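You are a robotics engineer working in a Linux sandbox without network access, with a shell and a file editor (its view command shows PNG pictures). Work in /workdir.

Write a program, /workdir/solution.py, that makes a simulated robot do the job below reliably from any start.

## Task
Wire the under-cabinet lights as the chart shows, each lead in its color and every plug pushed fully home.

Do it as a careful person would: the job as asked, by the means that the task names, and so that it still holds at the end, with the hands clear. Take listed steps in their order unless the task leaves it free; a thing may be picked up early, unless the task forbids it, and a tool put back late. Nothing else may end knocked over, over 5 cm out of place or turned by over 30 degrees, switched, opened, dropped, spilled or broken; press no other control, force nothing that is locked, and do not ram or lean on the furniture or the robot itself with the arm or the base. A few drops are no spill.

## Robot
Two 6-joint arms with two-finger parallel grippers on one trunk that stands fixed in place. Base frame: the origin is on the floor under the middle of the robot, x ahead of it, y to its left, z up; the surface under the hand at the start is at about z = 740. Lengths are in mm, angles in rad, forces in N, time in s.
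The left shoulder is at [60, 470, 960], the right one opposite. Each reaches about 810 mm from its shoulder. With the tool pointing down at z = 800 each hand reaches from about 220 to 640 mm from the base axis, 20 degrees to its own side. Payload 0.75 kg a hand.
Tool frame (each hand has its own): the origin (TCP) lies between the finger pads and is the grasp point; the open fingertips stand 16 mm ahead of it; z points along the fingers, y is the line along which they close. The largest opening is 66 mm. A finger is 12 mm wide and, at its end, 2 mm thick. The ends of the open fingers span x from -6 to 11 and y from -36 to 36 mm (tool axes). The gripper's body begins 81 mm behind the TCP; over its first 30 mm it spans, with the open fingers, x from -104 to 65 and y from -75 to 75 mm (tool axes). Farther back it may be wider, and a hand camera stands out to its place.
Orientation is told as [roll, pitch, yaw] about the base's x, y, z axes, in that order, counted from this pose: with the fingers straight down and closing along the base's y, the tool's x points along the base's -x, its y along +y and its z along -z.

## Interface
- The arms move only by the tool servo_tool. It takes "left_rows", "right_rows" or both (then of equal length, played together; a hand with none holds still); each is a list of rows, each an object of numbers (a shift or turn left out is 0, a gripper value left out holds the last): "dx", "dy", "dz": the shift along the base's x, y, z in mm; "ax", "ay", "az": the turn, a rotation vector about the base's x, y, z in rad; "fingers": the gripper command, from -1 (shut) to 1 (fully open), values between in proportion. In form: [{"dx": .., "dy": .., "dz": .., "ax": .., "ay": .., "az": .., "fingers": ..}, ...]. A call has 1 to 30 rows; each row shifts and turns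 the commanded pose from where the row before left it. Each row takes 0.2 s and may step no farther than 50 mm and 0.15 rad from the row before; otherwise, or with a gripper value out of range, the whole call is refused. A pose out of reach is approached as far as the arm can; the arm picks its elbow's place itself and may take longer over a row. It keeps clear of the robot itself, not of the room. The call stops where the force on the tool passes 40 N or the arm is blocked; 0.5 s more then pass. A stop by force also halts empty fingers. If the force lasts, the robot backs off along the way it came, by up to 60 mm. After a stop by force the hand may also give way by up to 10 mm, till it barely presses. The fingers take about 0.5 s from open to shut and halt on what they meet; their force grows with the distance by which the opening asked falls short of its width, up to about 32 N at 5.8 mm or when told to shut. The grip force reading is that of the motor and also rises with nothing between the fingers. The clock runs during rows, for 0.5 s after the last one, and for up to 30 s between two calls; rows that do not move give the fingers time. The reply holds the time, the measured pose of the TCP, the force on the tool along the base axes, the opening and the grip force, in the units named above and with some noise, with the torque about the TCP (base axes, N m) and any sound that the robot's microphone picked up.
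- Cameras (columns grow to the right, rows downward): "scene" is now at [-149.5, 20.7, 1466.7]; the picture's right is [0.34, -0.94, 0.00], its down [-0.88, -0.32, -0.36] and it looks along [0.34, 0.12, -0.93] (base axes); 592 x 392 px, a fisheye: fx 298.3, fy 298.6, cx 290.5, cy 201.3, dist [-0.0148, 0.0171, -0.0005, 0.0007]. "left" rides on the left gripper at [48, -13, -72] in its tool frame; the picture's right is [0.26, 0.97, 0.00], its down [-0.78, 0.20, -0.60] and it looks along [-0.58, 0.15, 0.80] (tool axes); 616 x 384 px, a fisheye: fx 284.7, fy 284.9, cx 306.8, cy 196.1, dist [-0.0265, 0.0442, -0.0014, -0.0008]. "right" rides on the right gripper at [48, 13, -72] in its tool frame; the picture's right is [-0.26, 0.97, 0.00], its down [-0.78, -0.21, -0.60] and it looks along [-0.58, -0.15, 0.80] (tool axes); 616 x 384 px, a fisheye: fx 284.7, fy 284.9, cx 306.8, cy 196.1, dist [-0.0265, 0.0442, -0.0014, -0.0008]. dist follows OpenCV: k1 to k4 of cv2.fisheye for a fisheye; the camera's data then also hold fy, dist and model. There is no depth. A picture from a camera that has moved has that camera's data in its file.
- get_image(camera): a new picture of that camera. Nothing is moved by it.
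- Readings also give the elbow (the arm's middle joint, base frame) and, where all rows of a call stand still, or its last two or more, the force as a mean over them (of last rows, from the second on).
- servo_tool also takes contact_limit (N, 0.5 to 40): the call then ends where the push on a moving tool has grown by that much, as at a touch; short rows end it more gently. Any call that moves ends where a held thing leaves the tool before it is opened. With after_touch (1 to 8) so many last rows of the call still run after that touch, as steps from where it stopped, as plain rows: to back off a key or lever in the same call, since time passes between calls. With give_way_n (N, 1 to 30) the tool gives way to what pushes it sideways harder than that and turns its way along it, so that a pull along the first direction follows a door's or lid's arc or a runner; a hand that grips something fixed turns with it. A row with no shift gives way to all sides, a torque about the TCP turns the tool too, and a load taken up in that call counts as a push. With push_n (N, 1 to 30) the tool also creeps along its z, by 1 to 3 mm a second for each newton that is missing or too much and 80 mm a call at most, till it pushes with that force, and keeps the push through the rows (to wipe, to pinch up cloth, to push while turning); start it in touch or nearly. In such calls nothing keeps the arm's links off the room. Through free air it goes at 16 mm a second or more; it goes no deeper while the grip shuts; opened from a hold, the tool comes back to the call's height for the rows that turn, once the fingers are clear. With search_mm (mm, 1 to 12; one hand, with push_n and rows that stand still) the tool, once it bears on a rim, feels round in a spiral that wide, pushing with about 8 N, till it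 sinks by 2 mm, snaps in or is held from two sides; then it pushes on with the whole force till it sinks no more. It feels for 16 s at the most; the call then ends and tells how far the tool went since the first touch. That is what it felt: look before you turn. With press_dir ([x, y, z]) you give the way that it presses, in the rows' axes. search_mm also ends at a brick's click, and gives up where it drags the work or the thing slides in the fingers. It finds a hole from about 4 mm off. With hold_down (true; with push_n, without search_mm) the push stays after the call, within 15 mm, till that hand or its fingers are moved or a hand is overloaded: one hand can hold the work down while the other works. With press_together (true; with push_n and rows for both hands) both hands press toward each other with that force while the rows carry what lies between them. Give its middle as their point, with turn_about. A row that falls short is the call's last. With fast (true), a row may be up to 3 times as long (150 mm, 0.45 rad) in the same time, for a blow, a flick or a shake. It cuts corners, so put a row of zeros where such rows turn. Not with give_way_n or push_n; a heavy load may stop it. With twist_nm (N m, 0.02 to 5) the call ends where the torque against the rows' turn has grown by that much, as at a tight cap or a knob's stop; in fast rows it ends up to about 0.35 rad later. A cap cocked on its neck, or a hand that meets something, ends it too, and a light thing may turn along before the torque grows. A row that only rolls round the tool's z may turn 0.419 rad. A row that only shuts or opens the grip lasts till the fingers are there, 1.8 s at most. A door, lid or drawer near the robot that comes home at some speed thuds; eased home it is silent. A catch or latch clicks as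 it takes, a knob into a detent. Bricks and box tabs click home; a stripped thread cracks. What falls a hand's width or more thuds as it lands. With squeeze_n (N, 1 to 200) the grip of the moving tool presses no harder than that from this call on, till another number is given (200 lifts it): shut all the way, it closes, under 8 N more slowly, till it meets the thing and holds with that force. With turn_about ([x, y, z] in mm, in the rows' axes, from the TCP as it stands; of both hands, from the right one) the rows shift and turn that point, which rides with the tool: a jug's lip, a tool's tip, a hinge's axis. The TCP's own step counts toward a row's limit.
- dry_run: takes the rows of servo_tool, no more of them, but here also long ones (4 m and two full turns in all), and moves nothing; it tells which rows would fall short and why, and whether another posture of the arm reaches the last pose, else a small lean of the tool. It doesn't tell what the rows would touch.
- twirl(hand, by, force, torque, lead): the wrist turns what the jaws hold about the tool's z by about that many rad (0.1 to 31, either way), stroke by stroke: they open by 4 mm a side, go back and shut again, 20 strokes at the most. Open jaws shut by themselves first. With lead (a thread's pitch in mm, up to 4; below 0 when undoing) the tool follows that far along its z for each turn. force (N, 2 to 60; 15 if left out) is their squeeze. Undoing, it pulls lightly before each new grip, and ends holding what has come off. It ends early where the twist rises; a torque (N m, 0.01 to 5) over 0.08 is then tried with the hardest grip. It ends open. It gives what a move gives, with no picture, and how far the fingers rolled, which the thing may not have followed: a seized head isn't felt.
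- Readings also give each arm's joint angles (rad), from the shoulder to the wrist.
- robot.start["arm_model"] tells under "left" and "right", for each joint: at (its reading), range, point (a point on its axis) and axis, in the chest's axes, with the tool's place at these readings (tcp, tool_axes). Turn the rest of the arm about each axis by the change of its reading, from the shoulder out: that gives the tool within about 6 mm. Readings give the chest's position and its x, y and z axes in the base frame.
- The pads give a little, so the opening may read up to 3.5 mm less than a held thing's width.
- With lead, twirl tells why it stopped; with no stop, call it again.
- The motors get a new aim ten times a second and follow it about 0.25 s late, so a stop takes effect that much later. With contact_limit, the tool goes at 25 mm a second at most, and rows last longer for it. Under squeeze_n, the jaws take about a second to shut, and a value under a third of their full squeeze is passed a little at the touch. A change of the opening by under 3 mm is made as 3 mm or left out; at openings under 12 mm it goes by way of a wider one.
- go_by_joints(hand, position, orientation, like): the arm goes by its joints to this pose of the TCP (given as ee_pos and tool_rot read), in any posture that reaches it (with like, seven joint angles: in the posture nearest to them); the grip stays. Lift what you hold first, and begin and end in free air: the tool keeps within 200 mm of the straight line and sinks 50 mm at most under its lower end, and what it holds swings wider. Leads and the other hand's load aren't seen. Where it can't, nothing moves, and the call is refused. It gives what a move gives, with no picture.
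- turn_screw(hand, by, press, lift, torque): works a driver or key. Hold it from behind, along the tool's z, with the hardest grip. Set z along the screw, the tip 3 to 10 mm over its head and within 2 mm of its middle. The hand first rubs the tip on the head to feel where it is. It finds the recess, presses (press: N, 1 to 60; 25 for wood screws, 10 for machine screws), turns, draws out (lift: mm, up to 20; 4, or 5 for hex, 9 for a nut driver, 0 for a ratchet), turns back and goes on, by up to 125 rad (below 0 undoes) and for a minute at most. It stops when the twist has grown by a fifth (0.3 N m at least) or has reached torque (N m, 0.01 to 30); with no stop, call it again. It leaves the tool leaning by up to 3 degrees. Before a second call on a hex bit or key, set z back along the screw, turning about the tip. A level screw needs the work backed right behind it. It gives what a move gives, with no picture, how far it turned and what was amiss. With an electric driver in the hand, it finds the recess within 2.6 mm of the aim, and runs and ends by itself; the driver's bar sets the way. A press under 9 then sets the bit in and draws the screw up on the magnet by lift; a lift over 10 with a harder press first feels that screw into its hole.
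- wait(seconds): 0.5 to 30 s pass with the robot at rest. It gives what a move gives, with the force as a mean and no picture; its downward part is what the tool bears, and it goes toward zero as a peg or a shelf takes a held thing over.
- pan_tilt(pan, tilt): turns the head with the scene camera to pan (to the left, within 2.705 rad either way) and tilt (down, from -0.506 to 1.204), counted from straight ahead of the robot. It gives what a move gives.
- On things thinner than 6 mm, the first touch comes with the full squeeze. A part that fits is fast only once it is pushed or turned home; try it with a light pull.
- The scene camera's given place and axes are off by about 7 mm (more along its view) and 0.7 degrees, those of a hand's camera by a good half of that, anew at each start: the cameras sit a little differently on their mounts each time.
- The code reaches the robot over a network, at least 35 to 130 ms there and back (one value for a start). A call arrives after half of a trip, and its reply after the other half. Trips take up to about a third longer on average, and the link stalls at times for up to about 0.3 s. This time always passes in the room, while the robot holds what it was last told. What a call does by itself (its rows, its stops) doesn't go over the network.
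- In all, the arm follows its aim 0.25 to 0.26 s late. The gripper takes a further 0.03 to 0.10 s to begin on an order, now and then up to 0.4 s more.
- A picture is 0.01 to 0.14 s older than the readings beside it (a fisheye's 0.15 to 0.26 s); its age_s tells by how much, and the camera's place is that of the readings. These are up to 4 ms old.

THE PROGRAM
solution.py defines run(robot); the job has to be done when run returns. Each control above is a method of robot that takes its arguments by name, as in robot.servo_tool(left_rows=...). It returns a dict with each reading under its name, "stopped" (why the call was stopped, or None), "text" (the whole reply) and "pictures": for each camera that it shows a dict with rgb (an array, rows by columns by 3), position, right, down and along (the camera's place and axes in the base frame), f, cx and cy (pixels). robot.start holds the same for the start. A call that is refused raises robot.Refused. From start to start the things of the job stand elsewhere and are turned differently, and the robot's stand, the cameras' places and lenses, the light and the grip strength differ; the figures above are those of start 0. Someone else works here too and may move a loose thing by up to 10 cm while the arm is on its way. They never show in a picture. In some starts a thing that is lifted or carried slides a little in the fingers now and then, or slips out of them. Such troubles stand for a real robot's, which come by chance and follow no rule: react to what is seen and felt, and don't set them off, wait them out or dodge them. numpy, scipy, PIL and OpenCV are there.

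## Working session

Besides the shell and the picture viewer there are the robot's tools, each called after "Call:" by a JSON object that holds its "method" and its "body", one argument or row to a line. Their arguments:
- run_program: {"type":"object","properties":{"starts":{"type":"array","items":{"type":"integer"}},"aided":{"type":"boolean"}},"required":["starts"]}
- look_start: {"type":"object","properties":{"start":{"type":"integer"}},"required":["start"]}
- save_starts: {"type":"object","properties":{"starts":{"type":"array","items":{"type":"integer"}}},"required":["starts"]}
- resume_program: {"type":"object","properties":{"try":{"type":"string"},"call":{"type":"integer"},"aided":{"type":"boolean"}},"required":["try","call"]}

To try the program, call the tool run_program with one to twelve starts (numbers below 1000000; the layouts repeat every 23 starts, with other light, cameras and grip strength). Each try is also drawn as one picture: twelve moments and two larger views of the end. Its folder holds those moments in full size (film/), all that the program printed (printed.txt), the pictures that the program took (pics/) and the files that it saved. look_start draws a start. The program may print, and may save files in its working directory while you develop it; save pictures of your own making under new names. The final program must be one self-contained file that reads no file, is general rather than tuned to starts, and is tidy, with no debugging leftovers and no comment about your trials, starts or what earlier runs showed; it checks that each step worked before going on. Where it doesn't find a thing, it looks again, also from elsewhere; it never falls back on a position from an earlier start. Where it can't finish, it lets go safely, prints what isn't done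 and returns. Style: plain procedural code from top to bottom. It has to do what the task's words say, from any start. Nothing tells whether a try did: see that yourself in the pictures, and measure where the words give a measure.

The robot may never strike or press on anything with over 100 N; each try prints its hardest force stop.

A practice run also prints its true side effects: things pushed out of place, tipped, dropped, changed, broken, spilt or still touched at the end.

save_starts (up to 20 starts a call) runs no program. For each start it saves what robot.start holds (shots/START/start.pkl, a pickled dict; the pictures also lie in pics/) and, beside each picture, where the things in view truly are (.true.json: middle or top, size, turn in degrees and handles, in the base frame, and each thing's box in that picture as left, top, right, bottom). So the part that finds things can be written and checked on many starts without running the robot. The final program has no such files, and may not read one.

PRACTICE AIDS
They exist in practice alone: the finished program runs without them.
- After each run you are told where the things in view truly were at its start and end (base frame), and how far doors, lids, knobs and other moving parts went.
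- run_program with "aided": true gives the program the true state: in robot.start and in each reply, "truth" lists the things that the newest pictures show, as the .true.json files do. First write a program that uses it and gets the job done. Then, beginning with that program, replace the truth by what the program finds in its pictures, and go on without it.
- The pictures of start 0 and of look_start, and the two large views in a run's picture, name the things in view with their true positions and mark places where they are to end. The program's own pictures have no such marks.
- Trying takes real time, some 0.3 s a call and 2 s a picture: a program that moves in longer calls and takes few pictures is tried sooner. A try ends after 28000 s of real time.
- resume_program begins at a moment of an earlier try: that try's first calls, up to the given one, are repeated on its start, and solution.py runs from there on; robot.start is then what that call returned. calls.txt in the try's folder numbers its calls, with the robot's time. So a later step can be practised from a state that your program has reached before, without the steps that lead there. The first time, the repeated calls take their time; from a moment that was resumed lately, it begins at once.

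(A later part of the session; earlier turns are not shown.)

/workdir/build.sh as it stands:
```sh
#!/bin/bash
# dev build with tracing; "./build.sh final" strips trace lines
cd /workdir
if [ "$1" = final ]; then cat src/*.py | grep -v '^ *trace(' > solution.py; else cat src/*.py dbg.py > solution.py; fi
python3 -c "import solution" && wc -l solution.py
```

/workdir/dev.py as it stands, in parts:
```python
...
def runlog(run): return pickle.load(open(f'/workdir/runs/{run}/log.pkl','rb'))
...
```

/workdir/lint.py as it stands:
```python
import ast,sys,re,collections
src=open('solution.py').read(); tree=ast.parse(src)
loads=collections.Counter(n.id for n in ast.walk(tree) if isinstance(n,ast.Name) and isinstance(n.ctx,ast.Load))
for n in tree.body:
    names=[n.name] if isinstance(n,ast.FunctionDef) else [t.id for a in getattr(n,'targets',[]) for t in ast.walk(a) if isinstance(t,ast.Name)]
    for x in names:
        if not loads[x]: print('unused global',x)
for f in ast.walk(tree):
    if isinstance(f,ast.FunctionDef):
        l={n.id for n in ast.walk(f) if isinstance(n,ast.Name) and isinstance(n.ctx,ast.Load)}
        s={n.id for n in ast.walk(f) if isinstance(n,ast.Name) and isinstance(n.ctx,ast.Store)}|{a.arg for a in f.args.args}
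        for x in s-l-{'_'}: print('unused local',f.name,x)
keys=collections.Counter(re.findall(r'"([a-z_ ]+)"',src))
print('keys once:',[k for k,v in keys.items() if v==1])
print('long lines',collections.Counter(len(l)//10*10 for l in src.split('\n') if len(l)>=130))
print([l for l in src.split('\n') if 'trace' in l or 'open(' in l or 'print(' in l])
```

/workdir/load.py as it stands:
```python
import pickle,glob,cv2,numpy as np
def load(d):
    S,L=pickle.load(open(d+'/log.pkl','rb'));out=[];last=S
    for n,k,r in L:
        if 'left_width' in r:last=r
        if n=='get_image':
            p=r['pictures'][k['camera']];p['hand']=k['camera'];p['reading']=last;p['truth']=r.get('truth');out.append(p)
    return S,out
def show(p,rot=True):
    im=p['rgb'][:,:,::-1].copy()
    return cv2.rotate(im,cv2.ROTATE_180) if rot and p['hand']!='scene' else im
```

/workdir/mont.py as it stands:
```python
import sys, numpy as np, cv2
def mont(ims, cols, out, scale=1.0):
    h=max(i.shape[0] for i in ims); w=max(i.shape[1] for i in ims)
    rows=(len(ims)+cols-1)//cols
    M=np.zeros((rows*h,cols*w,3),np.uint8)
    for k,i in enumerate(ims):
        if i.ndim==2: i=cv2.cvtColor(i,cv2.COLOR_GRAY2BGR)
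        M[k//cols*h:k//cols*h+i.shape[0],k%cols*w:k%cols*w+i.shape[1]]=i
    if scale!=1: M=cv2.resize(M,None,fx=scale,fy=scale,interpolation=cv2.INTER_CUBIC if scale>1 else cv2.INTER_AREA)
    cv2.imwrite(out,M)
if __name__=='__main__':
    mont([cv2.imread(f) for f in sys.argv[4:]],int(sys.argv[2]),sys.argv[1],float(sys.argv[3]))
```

Call:
{"method": "run_program", "body": {
  "starts": [6900,6902,6903,6906,6908,6909,6911,6912,6913,6914,6917,6920]
}}

```text
start 6900: the program ran to its end; ended at 624 s after 553 calls; force stops 1, the hardest at 40 N; side effects: none; picture: runs/029_start6900/film.png
truly, at the start (base frame, mm): black lead middle [235.0, 291.0, 743.0]; black plug middle [299.0, 387.0, 747.0], turned -57.0 degrees; black plug middle [343.0, 308.0, 747.0], turned -57.0 degrees; black lead middle [288.0, 206.0, 743.0]; black plug middle [403.0, 229.0, 747.0], turned -100.0 degrees; black plug middle [373.0, 143.0, 747.0], turned -100.0 degrees; white lead middle [273.0, 70.0, 743.0]; white plug middle [380.0, 92.0, 747.0], turned -99.0 degrees; white plug middle [368.0, 16.0, 747.0], turned -99.0 degrees; white lead middle [261.0, -27.0, 743.0]; white plug middle [375.0, -40.0, 747.0], turned -118.0 degrees; white plug middle [322.0, -113.0, 747.0], turned -118.0 degrees; white lead middle [295.0, -276.0, 743.0]; white plug middle [399.0, -227.0, 747.0], turned -88.0 degrees; white plug middle [398.0, -317.0, 747.0], turned -88.0 degrees; wiring chart middle [714.0, 58.0, 873.0], turned -88.0 degrees
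truly, at the end (base frame, mm): black lead middle [374.0, 288.0, 756.0]; black plug middle [476.0, 335.0, 772.0], turned -90.0 degrees; black plug middle [476.0, 245.0, 772.0], turned -90.0 degrees; black lead middle [383.0, 114.0, 758.0]; black plug middle [476.0, 205.0, 772.0], turned -90.0 degrees; black plug middle [476.0, 26.0, 772.0], turned -90.0 degrees; white lead middle [379.0, 49.0, 756.0]; white plug middle [476.0, 115.0, 772.0], turned -90.0 degrees; white plug middle [476.0, -18.0, 772.0], turned -89.0 degrees; white lead middle [378.0, -118.0, 756.0]; white plug middle [476.0, -52.0, 772.0], turned -90.0 degrees; white plug middle [476.0, -180.0, 772.0], turned -90.0 degrees; white lead middle [385.0, -186.0, 759.0]; white plug middle [476.0, -86.0, 772.0], turned -90.0 degrees; white plug middle [476.0, -285.0, 772.0], turned -90.0 degrees; wiring chart middle [714.0, 58.0, 873.0], turned -88.0 degrees

start 6902: the program ran to its end; ended at 912 s after 790 calls; force stops 2, the hardest at 40 N; side effects: none; picture: runs/029_start6902/film.png
truly, at the start (base frame, mm): black lead middle [253.0, 366.0, 738.0]; black plug middle [366.0, 341.0, 747.0], turned -126.0 degrees; black plug middle [308.0, 272.0, 747.0], turned -126.0 degrees; black lead middle [285.0, 194.0, 743.0]; black plug middle [401.0, 181.0, 747.0], turned -118.0 degrees; black plug middle [347.0, 108.0, 747.0], turned -118.0 degrees; white lead middle [286.0, 1.0, 743.0]; white plug middle [398.0, -9.0, 747.0], turned -118.0 degrees; white plug middle [352.0, -87.0, 747.0], turned -118.0 degrees; white lead middle [305.0, -107.0, 743.0]; white plug middle [419.0, -91.0, 747.0], turned -104.0 degrees; white plug middle [387.0, -176.0, 747.0], turned -104.0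 degrees; white lead middle [316.0, -273.0, 743.0]; white plug middle [418.0, -222.0, 747.0], turned -86.0 degrees; white plug middle [419.0, -312.0, 747.0], turned -86.0 degrees
truly, at the end (base frame, mm): black lead middle [374.0, 238.0, 756.0]; black plug middle [476.0, 285.0, 772.0], turned -90.0 degrees; black plug middle [476.0, 195.0, 772.0], turned -90.0 degrees; black lead middle [383.0, 65.0, 756.0]; black plug middle [476.0, 155.0, 772.0], turned -90.0 degrees; black plug middle [475.0, -24.0, 772.0], turned -92.0 degrees; white lead middle [379.0, 0.0, 756.0]; white plug middle [476.0, 65.0, 772.0], turned -90.0 degrees; white plug middle [476.0, -68.0, 772.0], turned -90.0 degrees; white lead middle [378.0, -168.0, 756.0]; white plug middle [476.0, -102.0, 772.0], turned -90.0 degrees; white plug middle [476.0, -230.0, 772.0], turned -90.0 degrees; white lead middle [385.0, -236.0, 759.0]; white plug middle [476.0, -136.0, 772.0], turned -90.0 degrees; white plug middle [476.0, -335.0, 772.0], turned -90.0 degrees; wiring chart middle [733.0, -136.0, 873.0], turned -93.0 degrees

start 6903: the program ran to its end; ended at 769 s after 667 calls; force stops 0; side effects: none; picture: runs/029_start6903/film.png
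truly, at the start (base frame, mm): black lead middle [359.0, 469.0, 743.0]; black plug middle [474.0, 457.0, 747.0], turned -119.0 degrees; black plug middle [424.0, 381.0, 747.0], turned -119.0 degrees; black lead middle [393.0, 262.0, 743.0]; black plug middle [488.0, 331.0, 747.0], turned -76.0 degrees; black plug middle [496.0, 240.0, 747.0], turned -76.0 degrees; white lead middle [330.0, 15.0, 744.0]; white plug middle [421.0, 82.0, 747.0], turned -77.0 degrees; white plug middle [437.0, -7.0, 747.0], turned -77.0 degrees; white lead middle [339.0, 51.0, 743.0]; white plug middle [429.0, 123.0, 747.0], turned -73.0 degrees; white plug middle [444.0, 34.0, 747.0], turned -74.0 degrees; white lead middle [329.0, -183.0, 743.0]; white plug middle [427.0, -124.0, 747.0], turned -82.0 degrees; white plug middle [434.0, -214.0, 747.0], turned -82.0 degrees
truly, at the end (base frame, mm): black lead middle [424.0, 388.0, 756.0]; black plug middle [526.0, 435.0, 772.0], turned -90.0 degrees; black plug middle [526.0, 345.0, 772.0], turned -90.0 degrees; black lead middle [433.0, 214.0, 758.0]; black plug middle [526.0, 305.0, 772.0], turned -90.0 degrees; black plug middle [526.0, 126.0, 772.0], turned -90.0 degrees; white lead middle [428.0, -15.0, 756.0]; white plug middle [526.0, 48.0, 772.0], turned -90.0 degrees; white plug middle [526.0, -80.0, 772.0], turned -90.0 degrees; white lead middle [429.0, 147.0, 756.0]; white plug middle [526.0, 215.0, 772.0], turned -90.0 degrees; white plug middle [526.0, 82.0, 772.0], turned -90.0 degrees; white lead middle [436.0, -85.0, 755.0]; white plug middle [526.0, 14.0, 772.0], turned -90.0 degrees; white plug middle [526.0, -185.0, 772.0], turned -90.0 degrees; wiring chart middle [780.0, 59.0, 873.0], turned -102.0 degrees

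start 6906: the program ran to its end; ended at 637 s after 609 calls; force stops 0; side effects: none; picture: runs/029_start6906/film.png
truly, at the start (base frame, mm): black lead middle [268.0, 278.0, 742.0]; black plug middle [371.0, 331.0, 747.0], turned -85.0 degrees; black plug middle [371.0, 241.0, 747.0], turned -85.0 degrees; black lead middle [347.0, 265.0, 743.0]; black plug middle [462.0, 245.0, 747.0], turned -121.0 degrees; black plug middle [403.0, 176.0, 747.0], turned -121.0 degrees; white lead middle [319.0, 48.0, 743.0]; white plug middle [431.0, 42.0, 747.0], turned -117.0 degrees; white plug middle [387.0, -37.0, 747.0], turned -117.0 degrees; white lead middle [340.0, -62.0, 743.0]; white plug middle [451.0, -37.0, 747.0], turned -99.0 degrees; white plug middle [428.0, -124.0, 747.0], turned -99.0 degrees; white lead middle [390.0, -239.0, 743.0]; white plug middle [491.0, -184.0, 747.0], turned -84.0 degrees; white plug middle [495.0, -274.0, 747.0], turned -84.0 degrees
truly, at the end (base frame, mm): black lead middle [424.0, 344.0, 756.0]; black plug middle [526.0, 385.0, 772.0], turned -90.0 degrees; black plug middle [526.0, 295.0, 772.0], turned -90.0 degrees; black lead middle [433.0, 164.0, 758.0]; black plug middle [526.0, 255.0, 772.0], turned -90.0 degrees; black plug middle [526.0, 76.0, 772.0], turned -90.0 degrees; white lead middle [428.0, 99.0, 756.0]; white plug middle [526.0, 165.0, 772.0], turned -90.0 degrees; white plug middle [526.0, 32.0, 772.0], turned -92.0 degrees; white lead middle [428.0, -65.0, 756.0]; white plug middle [526.0, -2.0, 772.0], turned -90.0 degrees; white plug middle [526.0, -130.0, 772.0], turned -90.0 degrees; white lead middle [435.0, -136.0, 758.0]; white plug middle [526.0, -36.0, 772.0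], turned -90.0 degrees; white plug middle [526.0, -235.0, 772.0], turned -90.0 degrees; wiring chart middle [772.0, 33.0, 873.0], turned -86.0 degrees

start 6908: the program ran to its end; ended at 647 s after 600 calls; force stops 0; side effects: none; picture: runs/029_start6908/film.png
truly, at the start (base frame, mm): black lead middle [282.0, 293.0, 743.0]; black plug middle [386.0, 344.0, 747.0], turned -87.0 degrees; black plug middle [384.0, 254.0, 747.0], turned -87.0 degrees; black lead middle [363.0, 191.0, 743.0]; black plug middle [468.0, 243.0, 747.0], turned -85.0 degrees; black plug middle [462.0, 152.0, 747.0], turned -85.0 degrees; white lead middle [320.0, -65.0, 744.0]; white plug middle [427.0, -26.0, 747.0], turned -93.0 degrees; white plug middle [415.0, -116.0, 747.0], turned -92.0 degrees; white lead middle [344.0, -35.0, 743.0]; white plug middle [444.0, 22.0, 747.0], turned -84.0 degrees; white plug middle [445.0, -69.0, 747.0], turned -82.0 degrees; white lead middle [342.0, -271.0, 743.0]; white plug middle [435.0, -203.0, 747.0], turned -77.0 degrees; white plug middle [450.0, -292.0, 747.0], turned -77.0 degrees
truly, at the end (base frame, mm): black lead middle [424.0, 287.0, 756.0]; black plug middle [526.0, 335.0, 772.0], turned -90.0 degrees; black plug middle [526.0, 245.0, 772.0], turned -90.0 degrees; black lead middle [433.0, 115.0, 758.0]; black plug middle [526.0, 205.0, 772.0], turned -90.0 degrees; black plug middle [526.0, 26.0, 772.0], turned -91.0 degrees; white lead middle [428.0, -116.0, 756.0]; white plug middle [526.0, -52.0, 772.0], turned -90.0 degrees; white plug middle [526.0, -180.0, 772.0], turned -90.0 degrees; white lead middle [429.0, 46.0, 756.0]; white plug middle [526.0, 115.0, 772.0], turned -90.0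 degrees; white plug middle [526.0, -18.0, 772.0], turned -90.0 degrees; white lead middle [435.0, -186.0, 759.0]; white plug middle [526.0, -86.0, 772.0], turned -90.0 degrees; white plug middle [526.0, -285.0, 772.0], turned -90.0 degrees; wiring chart middle [794.0, 32.0, 873.0], turned -92.0 degrees

start 6909: the program ran to its end; ended at 772 s after 689 calls; force stops 3, the hardest at 44 N; side effects: none; picture: runs/029_start6909/film.png
truly, at the start (base frame, mm): black lead middle [274.0, 238.0, 742.0]; black plug middle [348.0, 326.0, 747.0], turned -62.0 degrees; black plug middle [383.0, 243.0, 747.0], turned -62.0 degrees; black lead middle [337.0, 93.0, 743.0]; black plug middle [425.0, 170.0, 747.0], turned -70.0 degrees; black plug middle [442.0, 81.0, 747.0], turned -70.0 degrees; white lead middle [313.0, -138.0, 744.0]; white plug middle [403.0, -70.0, 747.0], turned -78.0 degrees; white plug middle [420.0, -159.0, 747.0], turned -75.0 degrees; white lead middle [373.0, -180.0, 743.0]; white plug middle [471.0, -120.0, 747.0], turned -81.0 degrees; white plug middle [476.0, -211.0, 747.0], turned -81.0 degrees; white lead middle [290.0, -348.0, 743.0]; white plug middle [369.0, -264.0, 747.0], turned -66.0 degrees; white plug middle [401.0, -349.0, 747.0], turned -66.0 degrees; wiring chart middle [734.0, -40.0, 873.0], turned -92.0 degrees
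truly, at the end (base frame, mm): black lead middle [424.0, 237.0, 756.0]; black plug middle [526.0, 285.0, 772.0], turned -90.0 degrees; black plug middle [526.0, 195.0, 772.0], turned -90.0 degrees; black lead middle [434.0, 64.0, 756.0]; black plug middle [526.0, 155.0, 772.0], turned -90.0 degrees; black plug middle [526.0, -24.0, 772.0], turned -90.0 degrees; white lead middle [428.0, -3.0, 756.0]; white plug middle [525.0, 64.0, 772.0], turned -87.0 degrees; white plug middle [526.0, -68.0, 772.0], turned -90.0 degrees; white lead middle [428.0, -168.0, 756.0]; white plug middle [526.0, -102.0, 772.0], turned -90.0 degrees; white plug middle [526.0, -230.0, 772.0], turned -90.0 degrees; white lead middle [435.0, -236.0, 759.0]; white plug middle [526.0, -136.0, 772.0], turned -90.0 degrees; white plug middle [526.0, -335.0, 772.0], turned -90.0 degrees; wiring chart middle [734.0, -40.0, 873.0], turned -92.0 degrees

start 6911: the program ran to its end; ended at 775 s after 683 calls; force stops 1, the hardest at 40 N; side effects: none; picture: runs/029_start6911/film.png
truly, at the start (base frame, mm): black lead middle [330.0, 435.0, 743.0]; black plug middle [445.0, 449.0, 747.0], turned -106.0 degrees; black plug middle [413.0, 364.0, 747.0], turned -106.0 degrees; black lead middle [292.0, 290.0, 743.0]; black plug middle [408.0, 307.0, 747.0], turned -103.0 degrees; black plug middle [374.0, 222.0, 747.0], turned -103.0 degrees; white lead middle [372.0, 173.0, 743.0]; white plug middle [489.0, 167.0, 747.0], turned -122.0 degrees; white plug middle [438.0, 93.0, 747.0], turned -122.0 degrees; white lead middle [358.0, 33.0, 743.0]; white plug middle [472.0, 49.0, 747.0], turned -103.0 degrees; white plug middle [440.0, -36.0, 747.0], turned -105.0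 degrees; white lead middle [279.0, -33.0, 743.0]; white plug middle [386.0, 6.0, 747.0], turned -93.0 degrees; white plug middle [377.0, -84.0, 747.0], turned -94.0 degrees
truly, at the end (base frame, mm): black lead middle [424.0, 389.0, 756.0]; black plug middle [526.0, 435.0, 772.0], turned -90.0 degrees; black plug middle [526.0, 345.0, 772.0], turned -90.0 degrees; black lead middle [433.0, 214.0, 758.0]; black plug middle [526.0, 305.0, 772.0], turned -90.0 degrees; black plug middle [526.0, 126.0, 772.0], turned -90.0 degrees; white lead middle [429.0, 139.0, 756.0]; white plug middle [526.0, 215.0, 772.0], turned -90.0 degrees; white plug middle [526.0, 82.0, 772.0], turned -90.0 degrees; white lead middle [428.0, -17.0, 756.0]; white plug middle [526.0, 48.0, 772.0], turned -90.0 degrees; white plug middle [526.0, -80.0, 772.0], turned -90.0 degrees; white lead middle [435.0, -86.0, 759.0]; white plug middle [526.0, 14.0, 772.0], turned -90.0 degrees; white plug middle [526.0, -185.0, 772.0], turned -90.0 degrees; wiring chart middle [762.0, 66.0, 873.0], turned -96.0 degrees

start 6912: the program ran to its end; ended at 734 s after 700 calls; force stops 1, the hardest at 40 N; side effects: none; picture: runs/029_start6912/film.png
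truly, at the start (base frame, mm): black lead middle [289.0, 319.0, 743.0]; black plug middle [359.0, 411.0, 747.0], turned -60.0 degrees; black plug middle [398.0, 329.0, 747.0], turned -60.0 degrees; black lead middle [240.0, 115.0, 743.0]; black plug middle [338.0, 180.0, 747.0], turned -78.0 degrees; black plug middle [342.0, 89.0, 747.0], turned -78.0 degrees; white lead middle [324.0, -40.0, 745.0]; white plug middle [408.0, 36.0, 747.0], turned -71.0 degrees; white plug middle [431.0, -52.0, 747.0], turned -70.0 degrees; white lead middle [305.0, -67.0, 744.0]; white plug middle [409.0, -16.0, 747.0], turned -83.0 degrees; white plug middle [404.0, -106.0, 747.0], turned -87.0 degrees; white lead middle [328.0, -133.0, 743.0]; white plug middle [441.0, -165.0, 747.0], turned -125.0 degrees; white plug middle [377.0, -229.0, 747.0], turned -129.0 degrees; wiring chart middle [710.0, 88.0, 873.0], turned -91.0 degrees
truly, at the end (base frame, mm): black lead middle [374.0, 337.0, 756.0]; black plug middle [476.0, 385.0, 772.0], turned -90.0 degrees; black plug middle [476.0, 295.0, 772.0], turned -90.0 degrees; black lead middle [384.0, 170.0, 758.0]; black plug middle [476.0, 255.0, 772.0], turned -90.0 degrees; black plug middle [476.0, 76.0, 772.0], turned -90.0 degrees; white lead middle [379.0, 98.0, 756.0]; white plug middle [476.0, 165.0, 772.0], turned -90.0 degrees; white plug middle [476.0, 32.0, 772.0], turned -90.0 degrees; white lead middle [378.0, -65.0, 756.0]; white plug middle [476.0, -2.0, 772.0], turned -90.0 degrees; white plug middle [476.0, -130.0, 772.0], turned -90.0 degrees; white lead middle [385.0, -136.0, 758.0]; white plug middle [476.0, -36.0, 772.0], turned -90.0 degrees; white plug middle [476.0, -235.0, 772.0], turned -90.0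 degrees; wiring chart middle [710.0, 88.0, 873.0], turned -91.0 degrees

start 6913: the program ran to its end; ended at 739 s after 668 calls; force stops 0; side effects: none; picture: runs/029_start6913/film.png
truly, at the start (base frame, mm): black lead middle [300.0, 298.0, 743.0]; black plug middle [402.0, 353.0, 747.0], turned -84.0 degrees; black plug middle [404.0, 262.0, 747.0], turned -84.0 degrees; black lead middle [354.0, 119.0, 743.0]; black plug middle [447.0, 191.0, 747.0], turned -74.0 degrees; black plug middle [458.0, 100.0, 747.0], turned -74.0 degrees; white lead middle [316.0, 36.0, 745.0]; white plug middle [431.0, 48.0, 747.0], turned -107.0 degrees; white plug middle [395.0, -36.0, 747.0], turned -104.0 degrees; white lead middle [295.0, -39.0, 743.0]; white plug middle [396.0, 10.0, 747.0], turned -89.0 degrees; white plug middle [397.0, -83.0, 747.0], turned -90.0 degrees; white lead middle [354.0, -135.0, 743.0]; white plug middle [464.0, -100.0, 747.0], turned -95.0 degrees; white plug middle [450.0, -189.0, 747.0], turned -95.0 degrees
truly, at the end (base frame, mm): black lead middle [424.0, 339.0, 756.0]; black plug middle [526.0, 385.0, 772.0], turned -90.0 degrees; black plug middle [526.0, 295.0, 772.0], turned -90.0 degrees; black lead middle [434.0, 164.0, 756.0]; black plug middle [526.0, 255.0, 772.0], turned -90.0 degrees; black plug middle [526.0, 76.0, 772.0], turned -90.0 degrees; white lead middle [428.0, 101.0, 756.0]; white plug middle [526.0, 165.0, 772.0], turned -90.0 degrees; white plug middle [526.0, 32.0, 772.0], turned -91.0 degrees; white lead middle [428.0, -65.0, 756.0]; white plug middle [526.0, -2.0, 772.0], turned -90.0 degrees; white plug middle [526.0, -130.0, 772.0], turned -90.0 degrees; white lead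 middle [435.0, -136.0, 758.0]; white plug middle [526.0, -36.0, 772.0], turned -90.0 degrees; white plug middle [526.0, -235.0, 772.0], turned -90.0 degrees; wiring chart middle [734.0, 147.0, 873.0], turned -87.0 degrees

start 6914: the program ran to its end; ended at 665 s after 631 calls; force stops 2, the hardest at 40 N; side effects: none; picture: runs/029_start6914/film.png
truly, at the start (base frame, mm): black lead middle [329.0, 308.0, 743.0]; black plug middle [421.0, 378.0, 747.0], turned -75.0 degrees; black plug middle [437.0, 289.0, 747.0], turned -75.0 degrees; black lead middle [319.0, 155.0, 743.0]; black plug middle [419.0, 216.0, 747.0], turned -80.0 degrees; black plug middle [421.0, 125.0, 747.0], turned -80.0 degrees; white lead middle [314.0, 43.0, 743.0]; white plug middle [427.0, 44.0, 747.0], turned -113.0 degrees; white plug middle [388.0, -38.0, 747.0], turned -113.0 degrees; white lead middle [353.0, -136.0, 743.0]; white plug middle [449.0, -72.0, 747.0], turned -79.0 degrees; white plug middle [457.0, -162.0, 747.0], turned -78.0 degrees; white lead middle [348.0, -179.0, 744.0]; white plug middle [444.0, -117.0, 747.0], turned -80.0 degrees; white plug middle [454.0, -207.0, 747.0], turned -80.0 degrees
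truly, at the end (base frame, mm): black lead middle [424.0, 287.0, 756.0]; black plug middle [526.0, 335.0, 772.0], turned -90.0 degrees; black plug middle [526.0, 245.0, 772.0], turned -90.0 degrees; black lead middle [433.0, 114.0, 758.0]; black plug middle [526.0, 205.0, 772.0], turned -90.0 degrees; black plug middle [526.0, 26.0, 772.0], turned -91.0 degrees; white lead middle [428.0, 49.0, 756.0]; white plug middle [526.0, 115.0, 772.0], turned -90.0 degrees; white plug middle [526.0, -18.0, 772.0], turned -89.0 degrees; white lead middle [428.0, -117.0, 756.0]; white plug middle [526.0, -52.0, 772.0], turned -90.0 degrees; white plug middle [526.0, -180.0, 772.0], turned -90.0 degrees; white lead middle [435.0, -186.0, 759.0]; white plug middle [526.0, -86.0, 772.0], turned -90.0 degrees; white plug middle [526.0, -285.0, 772.0], turned -90.0 degrees; wiring chart middle [757.0, 50.0, 873.0], turned -84.0 degrees

start 6917: the program ran to its end; ended at 678 s after 569 calls; force stops 1, the hardest at 40 N; side effects: none; picture: runs/029_start6917/film.png
truly, at the start (base frame, mm): black lead middle [362.0, 398.0, 743.0]; black plug middle [458.0, 467.0, 747.0], turned -77.0 degrees; black plug middle [467.0, 376.0, 747.0], turned -77.0 degrees; black lead middle [327.0, 316.0, 744.0]; black plug middle [435.0, 299.0, 747.0], turned -122.0 degrees; black plug middle [395.0, 230.0, 747.0], turned -124.0 degrees; white lead middle [371.0, 144.0, 743.0]; white plug middle [480.0, 172.0, 747.0], turned -98.0 degrees; white plug middle [463.0, 84.0, 747.0], turned -98.0 degrees; white lead middle [378.0, -13.0, 743.0]; white plug middle [484.0, 30.0, 747.0], turned -90.0 degrees; white plug middle [474.0, -60.0, 747.0], turned -90.0 degrees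; white lead middle [269.0, -99.0, 742.0]; white plug middle [384.0, -90.0, 747.0], turned -109.0 degrees; white plug middle [350.0, -174.0, 747.0], turned -109.0 degrees
truly, at the end (base frame, mm): black lead middle [424.0, 388.0, 756.0]; black plug middle [526.0, 435.0, 772.0], turned -90.0 degrees; black plug middle [526.0, 345.0, 772.0], turned -90.0 degrees; black lead middle [433.0, 214.0, 758.0]; black plug middle [526.0, 305.0, 772.0], turned -90.0 degrees; black plug middle [526.0, 126.0, 772.0], turned -90.0 degrees; white lead middle [429.0, 148.0, 756.0]; white plug middle [526.0, 215.0, 772.0], turned -90.0 degrees; white plug middle [526.0, 82.0, 772.0], turned -90.0 degrees; white lead middle [428.0, -19.0, 756.0]; white plug middle [526.0, 48.0, 772.0], turned -90.0 degrees; white plug middle [526.0, -80.0, 772.0], turned -90.0 degrees; white lead middle [435.0, -85.0, 759.0]; white plug middle [526.0, 14.0, 772.0], turned -90.0 degrees; white plug middle [526.0, -185.0, 772.0], turned -90.0 degrees; wiring chart middle [785.0, 88.0, 873.0], turned -104.0 degrees

start 6920: the program ran to its end; ended at 646 s after 620 calls; force stops 0; side effects: none; picture: runs/029_start6920/film.png
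truly, at the start (base frame, mm): black lead middle [336.0, 343.0, 743.0]; black plug middle [442.0, 389.0, 747.0], turned -89.0 degrees; black plug middle [437.0, 299.0, 747.0], turned -89.0 degrees; black lead middle [287.0, 158.0, 743.0]; black plug middle [382.0, 225.0, 747.0], turned -76.0 degrees; black plug middle [390.0, 135.0, 747.0], turned -76.0 degrees; white lead middle [257.0, 30.0, 743.0]; white plug middle [362.0, 68.0, 747.0], turned -93.0 degrees; white plug middle [354.0, -21.0, 747.0], turned -93.0 degrees; white lead middle [259.0, -35.0, 744.0]; white plug middle [355.0, 28.0, 747.0], turned -79.0 degrees; white plug middle [363.0, -62.0, 747.0], turned -79.0 degrees; white lead middle [294.0, -198.0, 743.0]; white plug middle [406.0, -223.0, 747.0], turned -126.0 degrees; white plug middle [349.0, -293.0, 747.0], turned -126.0 degrees; wiring chart middle [742.0, -29.0, 873.0], turned -93.0 degrees
truly, at the end (base frame, mm): black lead middle [374.0, 288.0, 756.0]; black plug middle [476.0, 335.0, 772.0], turned -90.0 degrees; black plug middle [476.0, 245.0, 772.0], turned -90.0 degrees; black lead middle [383.0, 114.0, 758.0]; black plug middle [476.0, 205.0, 772.0], turned -90.0 degrees; black plug middle [476.0, 26.0, 772.0], turned -90.0 degrees; white lead middle [378.0, 48.0, 756.0]; white plug middle [476.0, 115.0, 772.0], turned -90.0 degrees; white plug middle [476.0, -18.0, 772.0], turned -89.0 degrees; white lead middle [378.0, -118.0, 756.0]; white plug middle [476.0, -52.0, 772.0], turned -90.0 degrees; white plug middle [476.0, -180.0, 772.0], turned -90.0 degrees; white lead middle [385.0, -186.0, 759.0]; white plug middle [476.0, -86.0, 772.0], turned -90.0 degrees; white plug middle [476.0, -285.0, 772.0], turned -90.0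 degrees; wiring chart middle [742.0, -29.0, 873.0], turned -93.0 degrees
```

```bash
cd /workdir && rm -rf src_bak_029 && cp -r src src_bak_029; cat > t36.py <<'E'
from dev import *
import sys,collections
for run in sorted(glob.glob('runs/%s_*'%sys.argv[1])):
    S,LOG=runlog(run[5:]);seen=collections.defaultdict(list);stops=[];fails=[];prev=None
    for i,e in enumerate(LOG):
        if e[0]=='call' and e[4].get('stopped'):
            nxt=LOG[i+1];stops.append('%d:%s%s'%(e[1],nxt[0],(nxt[3],nxt[6]) if nxt[0]=='push' else ''))
        if e[0]=='socket': b=e[4] if e[5][2]<=e[4][2]+.05 else e[5]; seen[e[3][0][:2]+e[3][1]].append('%.1f/%.1f(%.2f)'%(-b[0][0],b[0][1],b[2]))
        if e[0]=='done' and not e[4]: fails.append((e[1],e[3][0][:2]+e[3][1]))
    print(run[-4:],'stops',*stops,'fails',*fails,'rechecked',*[(k,*v) for k,v in seen.items() if len(v)>1 or abs(float(v[0].split('/')[1].split('(')[0]))>.6])
E
python3 t36.py 029 | tr -d "'"; grep -B3 -A3 "44 N" runs/029_start6909/printed.txt | cut -c1-170
```

```text
6900 stops 208:push(14, 0) fails rechecked
6902 stops 59:push(17, 2) 294:push(14, 0) fails rechecked (spIN, -0.0/0.9(0.69))
6903 stops fails rechecked
6906 stops fails rechecked
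6908 stops fails rechecked
6909 stops 206:push(5, 0) 256:push(5, 0) 649:push(30, 3) fails (155, spIN) rechecked (li1, 0.4/-0.7(0.95))
6911 stops 191:push(14, 0) fails (487, diOUT) rechecked
6912 stops 112:push(14, 0) fails (494, spIN) rechecked
6913 stops fails (358, sp1) rechecked
6914 stops 130:push(14, 0) 257:push(14, 0) fails rechecked
6917 stops 333:push(10, 0) fails rechecked
6920 stops fails rechecked
  push 646 l 5 [7.3 0.4 1.5] [-25.7, 8.3, 7.3] 0
  push 647 l 25 [10.3 -0.5  1.3] [-21.4, 0.4, 2.3] 2
  push 648 l 5 [9.9 0.4 1.9] [-23.0, 8.5, 6.6] 0
  STOP 649 stopped in row 3 (left hand): the force on the tool passed its limit at 44 N (the readings are from after the stop); the commanded pose is now the measured one
  push 649 l 30 [13.7  0.4  2.5] [-7.2, 4.6, 2.5] 3
  eased 650 l [13.6  0.4  2.5]
  done 652 l ('driver', 'OUT') True
```

```bash
cd /workdir && for x in 6909:155 6911:487 6912:494 6913:358; do s=${x%:*}; n=${x#*:}; echo "== $s"; grep -v "look" runs/029_start$s/printed.txt | grep -B9 "done $n " | grep -v "^bench\|options" | cut -c1-150 | tail -8; done
```

```text
== 6909
  eased 143 l [ 0.9 -1.4 -1. ]
  held 146 [ 4.7 -0.8 14.2] pitch 28.4 0.42 0.51 [ 0.2 -0.   2.3] 12.9
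  held 149 [ 4.7 -0.8 14.2] pitch 28.4 0.28 0.38 [-1.1  0.1 -1.3] 12.9
  aimed 151 l [-3.6 -0.7  0.4]
  push 153 l 5 [ 0.3 -1.3  0.4] [-15.7, 9.9, 8.6] 0
  push 154 l 10 [ 0.8 -1.4  0.6] [-18.3, 7.4, 4.0] 0
  eased 155 l [ 0.6 -1.1  0.6]
  done 155 l ('splitter', 'IN') False
== 6911
  held 473 [ 4.   0.  13.3] pitch 20.0 0.23 0.44 [ 0.5 -0.6  3.3] 12.7
  held 476 [ 4.   0.  13.3] pitch 20.0 0.19 0.40 [ 0.5 -0.5  4. ] 12.7
  aimed 478 l [-3.3  0.4 -0.2]
  push 480 l 5 [-2.1 -0.1 -2.6] [-26.2, 5.9, 6.4] 0
  eased 481 l [-2.3 -0.4 -2.7]
  held 484 [ 4.   0.  13.3] pitch 20.0 0.36 0.44 [-0.8 -0.3  1.4] 12.7
  held 487 [ 4.   0.  13.3] pitch 20.0 0.14 0.42 [ 0.6 -0.6  3.5] 12.7
  done 487 l ('dimmer', 'OUT') False
== 6912
    move 483 l [-157.7   60.    37.2] MISS [ 3.2 -7.2  7.8] [-1.8 -0.2 -0.2] [ 1.1  0.6  1.7 -0.5  0.9  1.8]
  sight 485 [-144.3   67.   -25.1] [18.9  1.6 -0. ] 28 0.58
  sight 488 [-143.9   66.1  -22.1] [ 22.9   6.3 -13.7] 23 0.81
  down 490 l [-0.3 -0.6 -0.2  0.  -0.  -0. ]
  shut 491 l 13.0
  back 491 l 0.0
  held 494 [ 7.  -0.  11.9] pitch 19.9 0.21 0.52 [-3.7 -0.6  0.1] 13.0
  done 494 l ('splitter', 'IN') False
== 6913
  sight 349 [-137.1  -72.   -24.9] [-20.   -1.1   0. ] 43 0.87
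  sight 352 [-137.4  -72.   -24.9] [-19.9  -1.6   0. ] 44 0.92
  down 354 l [-0.1  1.2  0.9 -0.  -0.   0. ]
  shut 355 l 12.9
  back 355 l 0.0
    move 356 l [-134.4  -74.3   22.5] MISS [ 0.8 -0.4 13.2] [-0.9 -0.8  0.1] [ 1.1  1.   0.9 -0.3  1.   0.8]
  held 358 [ 6.6  0.  10.8] pitch 19.9 0.18 0.65 [-3.2 -0.   0.1] 12.9
  done 358 l ('splitter', '1') False
```

```bash
cd /workdir && ./build.sh final && python3 lint.py | head -5 | cut -c1-200 && cp solution.py final_030.py && md5sum solution.py && sed -n '/^def snap_in/,/^def plug_in/p' solution.py && tail -32 solution.py
```

```text
1371 solution.py
keys once: ['position', 'down', 'along', 'dist', 'f', 'fy', '_tool_rot', '_ee_pos', 'arm_model', 'chest position', 'chest axes', 'range', 'point', 'axis', 'tcp', 'tool_axes', 'dx', 'dy', 'dz', 'ax', '
long lines Counter({130: 19, 140: 8, 150: 1})
['    return unit(axis) * np.arctan2(np.linalg.norm(axis), (np.trace(matrix) - 1) / 2)', '        print("Not done: the rail with the devices was not found.")', '        print("Not done: a hand\'s came
856f146701d9b0f458116fafa16f8207  solution.py
def snap_in(rig, hand, end, roll, held):
    """Pushes the plug ever harder till it is heard to snap in; False if it is not."""
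    rig["heard"] = ""
    for force, lean in PUSHES:
        push(rig, hand, end, roll, held, force, lean)
        depth, *aside = pin_place(rig, hand, end, held)
        beside_hole = np.linalg.norm(aside) > 2.5 + abs(lean) / 3 or (force >= 10 and depth < 2.0)
        if "snap" in rig["heard"] or beside_hole or not holding(rig, hand):
            break
    return "snap" in rig["heard"]


def push_home(rig, hand, end, roll, held, snapped=False):
    """Snaps the plug in and presses it flat against its device, till the fingers slide on it. Returns whether it snapped."""
    snapped = snapped or snap_in(rig, hand, end, roll, held)
    for force, lean in ((25, 2), (30, 3)) if snapped else ():
        push(rig, hand, end, roll, held, 5, 0)
        push(rig, hand, end, roll, held, force, lean)
        if pin_place(rig, hand, end, held)[0] > PIN_TIP - BODY + 2:
            break
    ease_off(rig, hand)
    return snapped


def plug_in(rig, hand, colour, end, roll, held):
                move(rig, hand, shifted(tool, UP * (BENCH + 20 - tool[2, 3])), step=8, learn=0)
            let_go(rig, hand, NARROW)


def run(robot):
    rig = {"robot": robot, "reply": robot.start, "heard": "", "base": np.eye(4), "plugged": {}, "mates": {}, "failed": [], "grips": []}
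    for hand in ("right", "left"):
        rig[hand] = new_arm(robot.start, hand)
        move(rig, hand, parked(rig, hand), step=40, learn=1.0, fingers=1.0)
        rig[hand]["rest"] = rig[hand]["joints"]
    rail = find_rail(rig)
    if rail is None:
        print("Not done: the rail with the devices was not found.")
        return
    rig["base"] = inverse(rail)
    if not (calibrate(rig, "right") and calibrate(rig, "left")):
        print("Not done: a hand's camera did not make out the rail.")
        return
    try:
        missing = wire_all(rig)
    except robot.Refused as refusal:
        give_up(rig)
        missing = [end for _, *pair in CHART for end in pair if end not in rig["plugged"]]
        print(f"Not done: the plugs were not checked, as a call was refused ({refusal}).")
    for hand in SIDE:
        park(rig, hand)
    for hand, y in (("left", 250), ("right", -120)):
        move(rig, hand, frame([-50, y, 170], TOOL_DOWN), step=40)
    if missing:
        print("Not done: no plug is home in " + ", ".join(map(" ".join, missing)) + ".")
    else:
        print("All ten plugs are in.")
```

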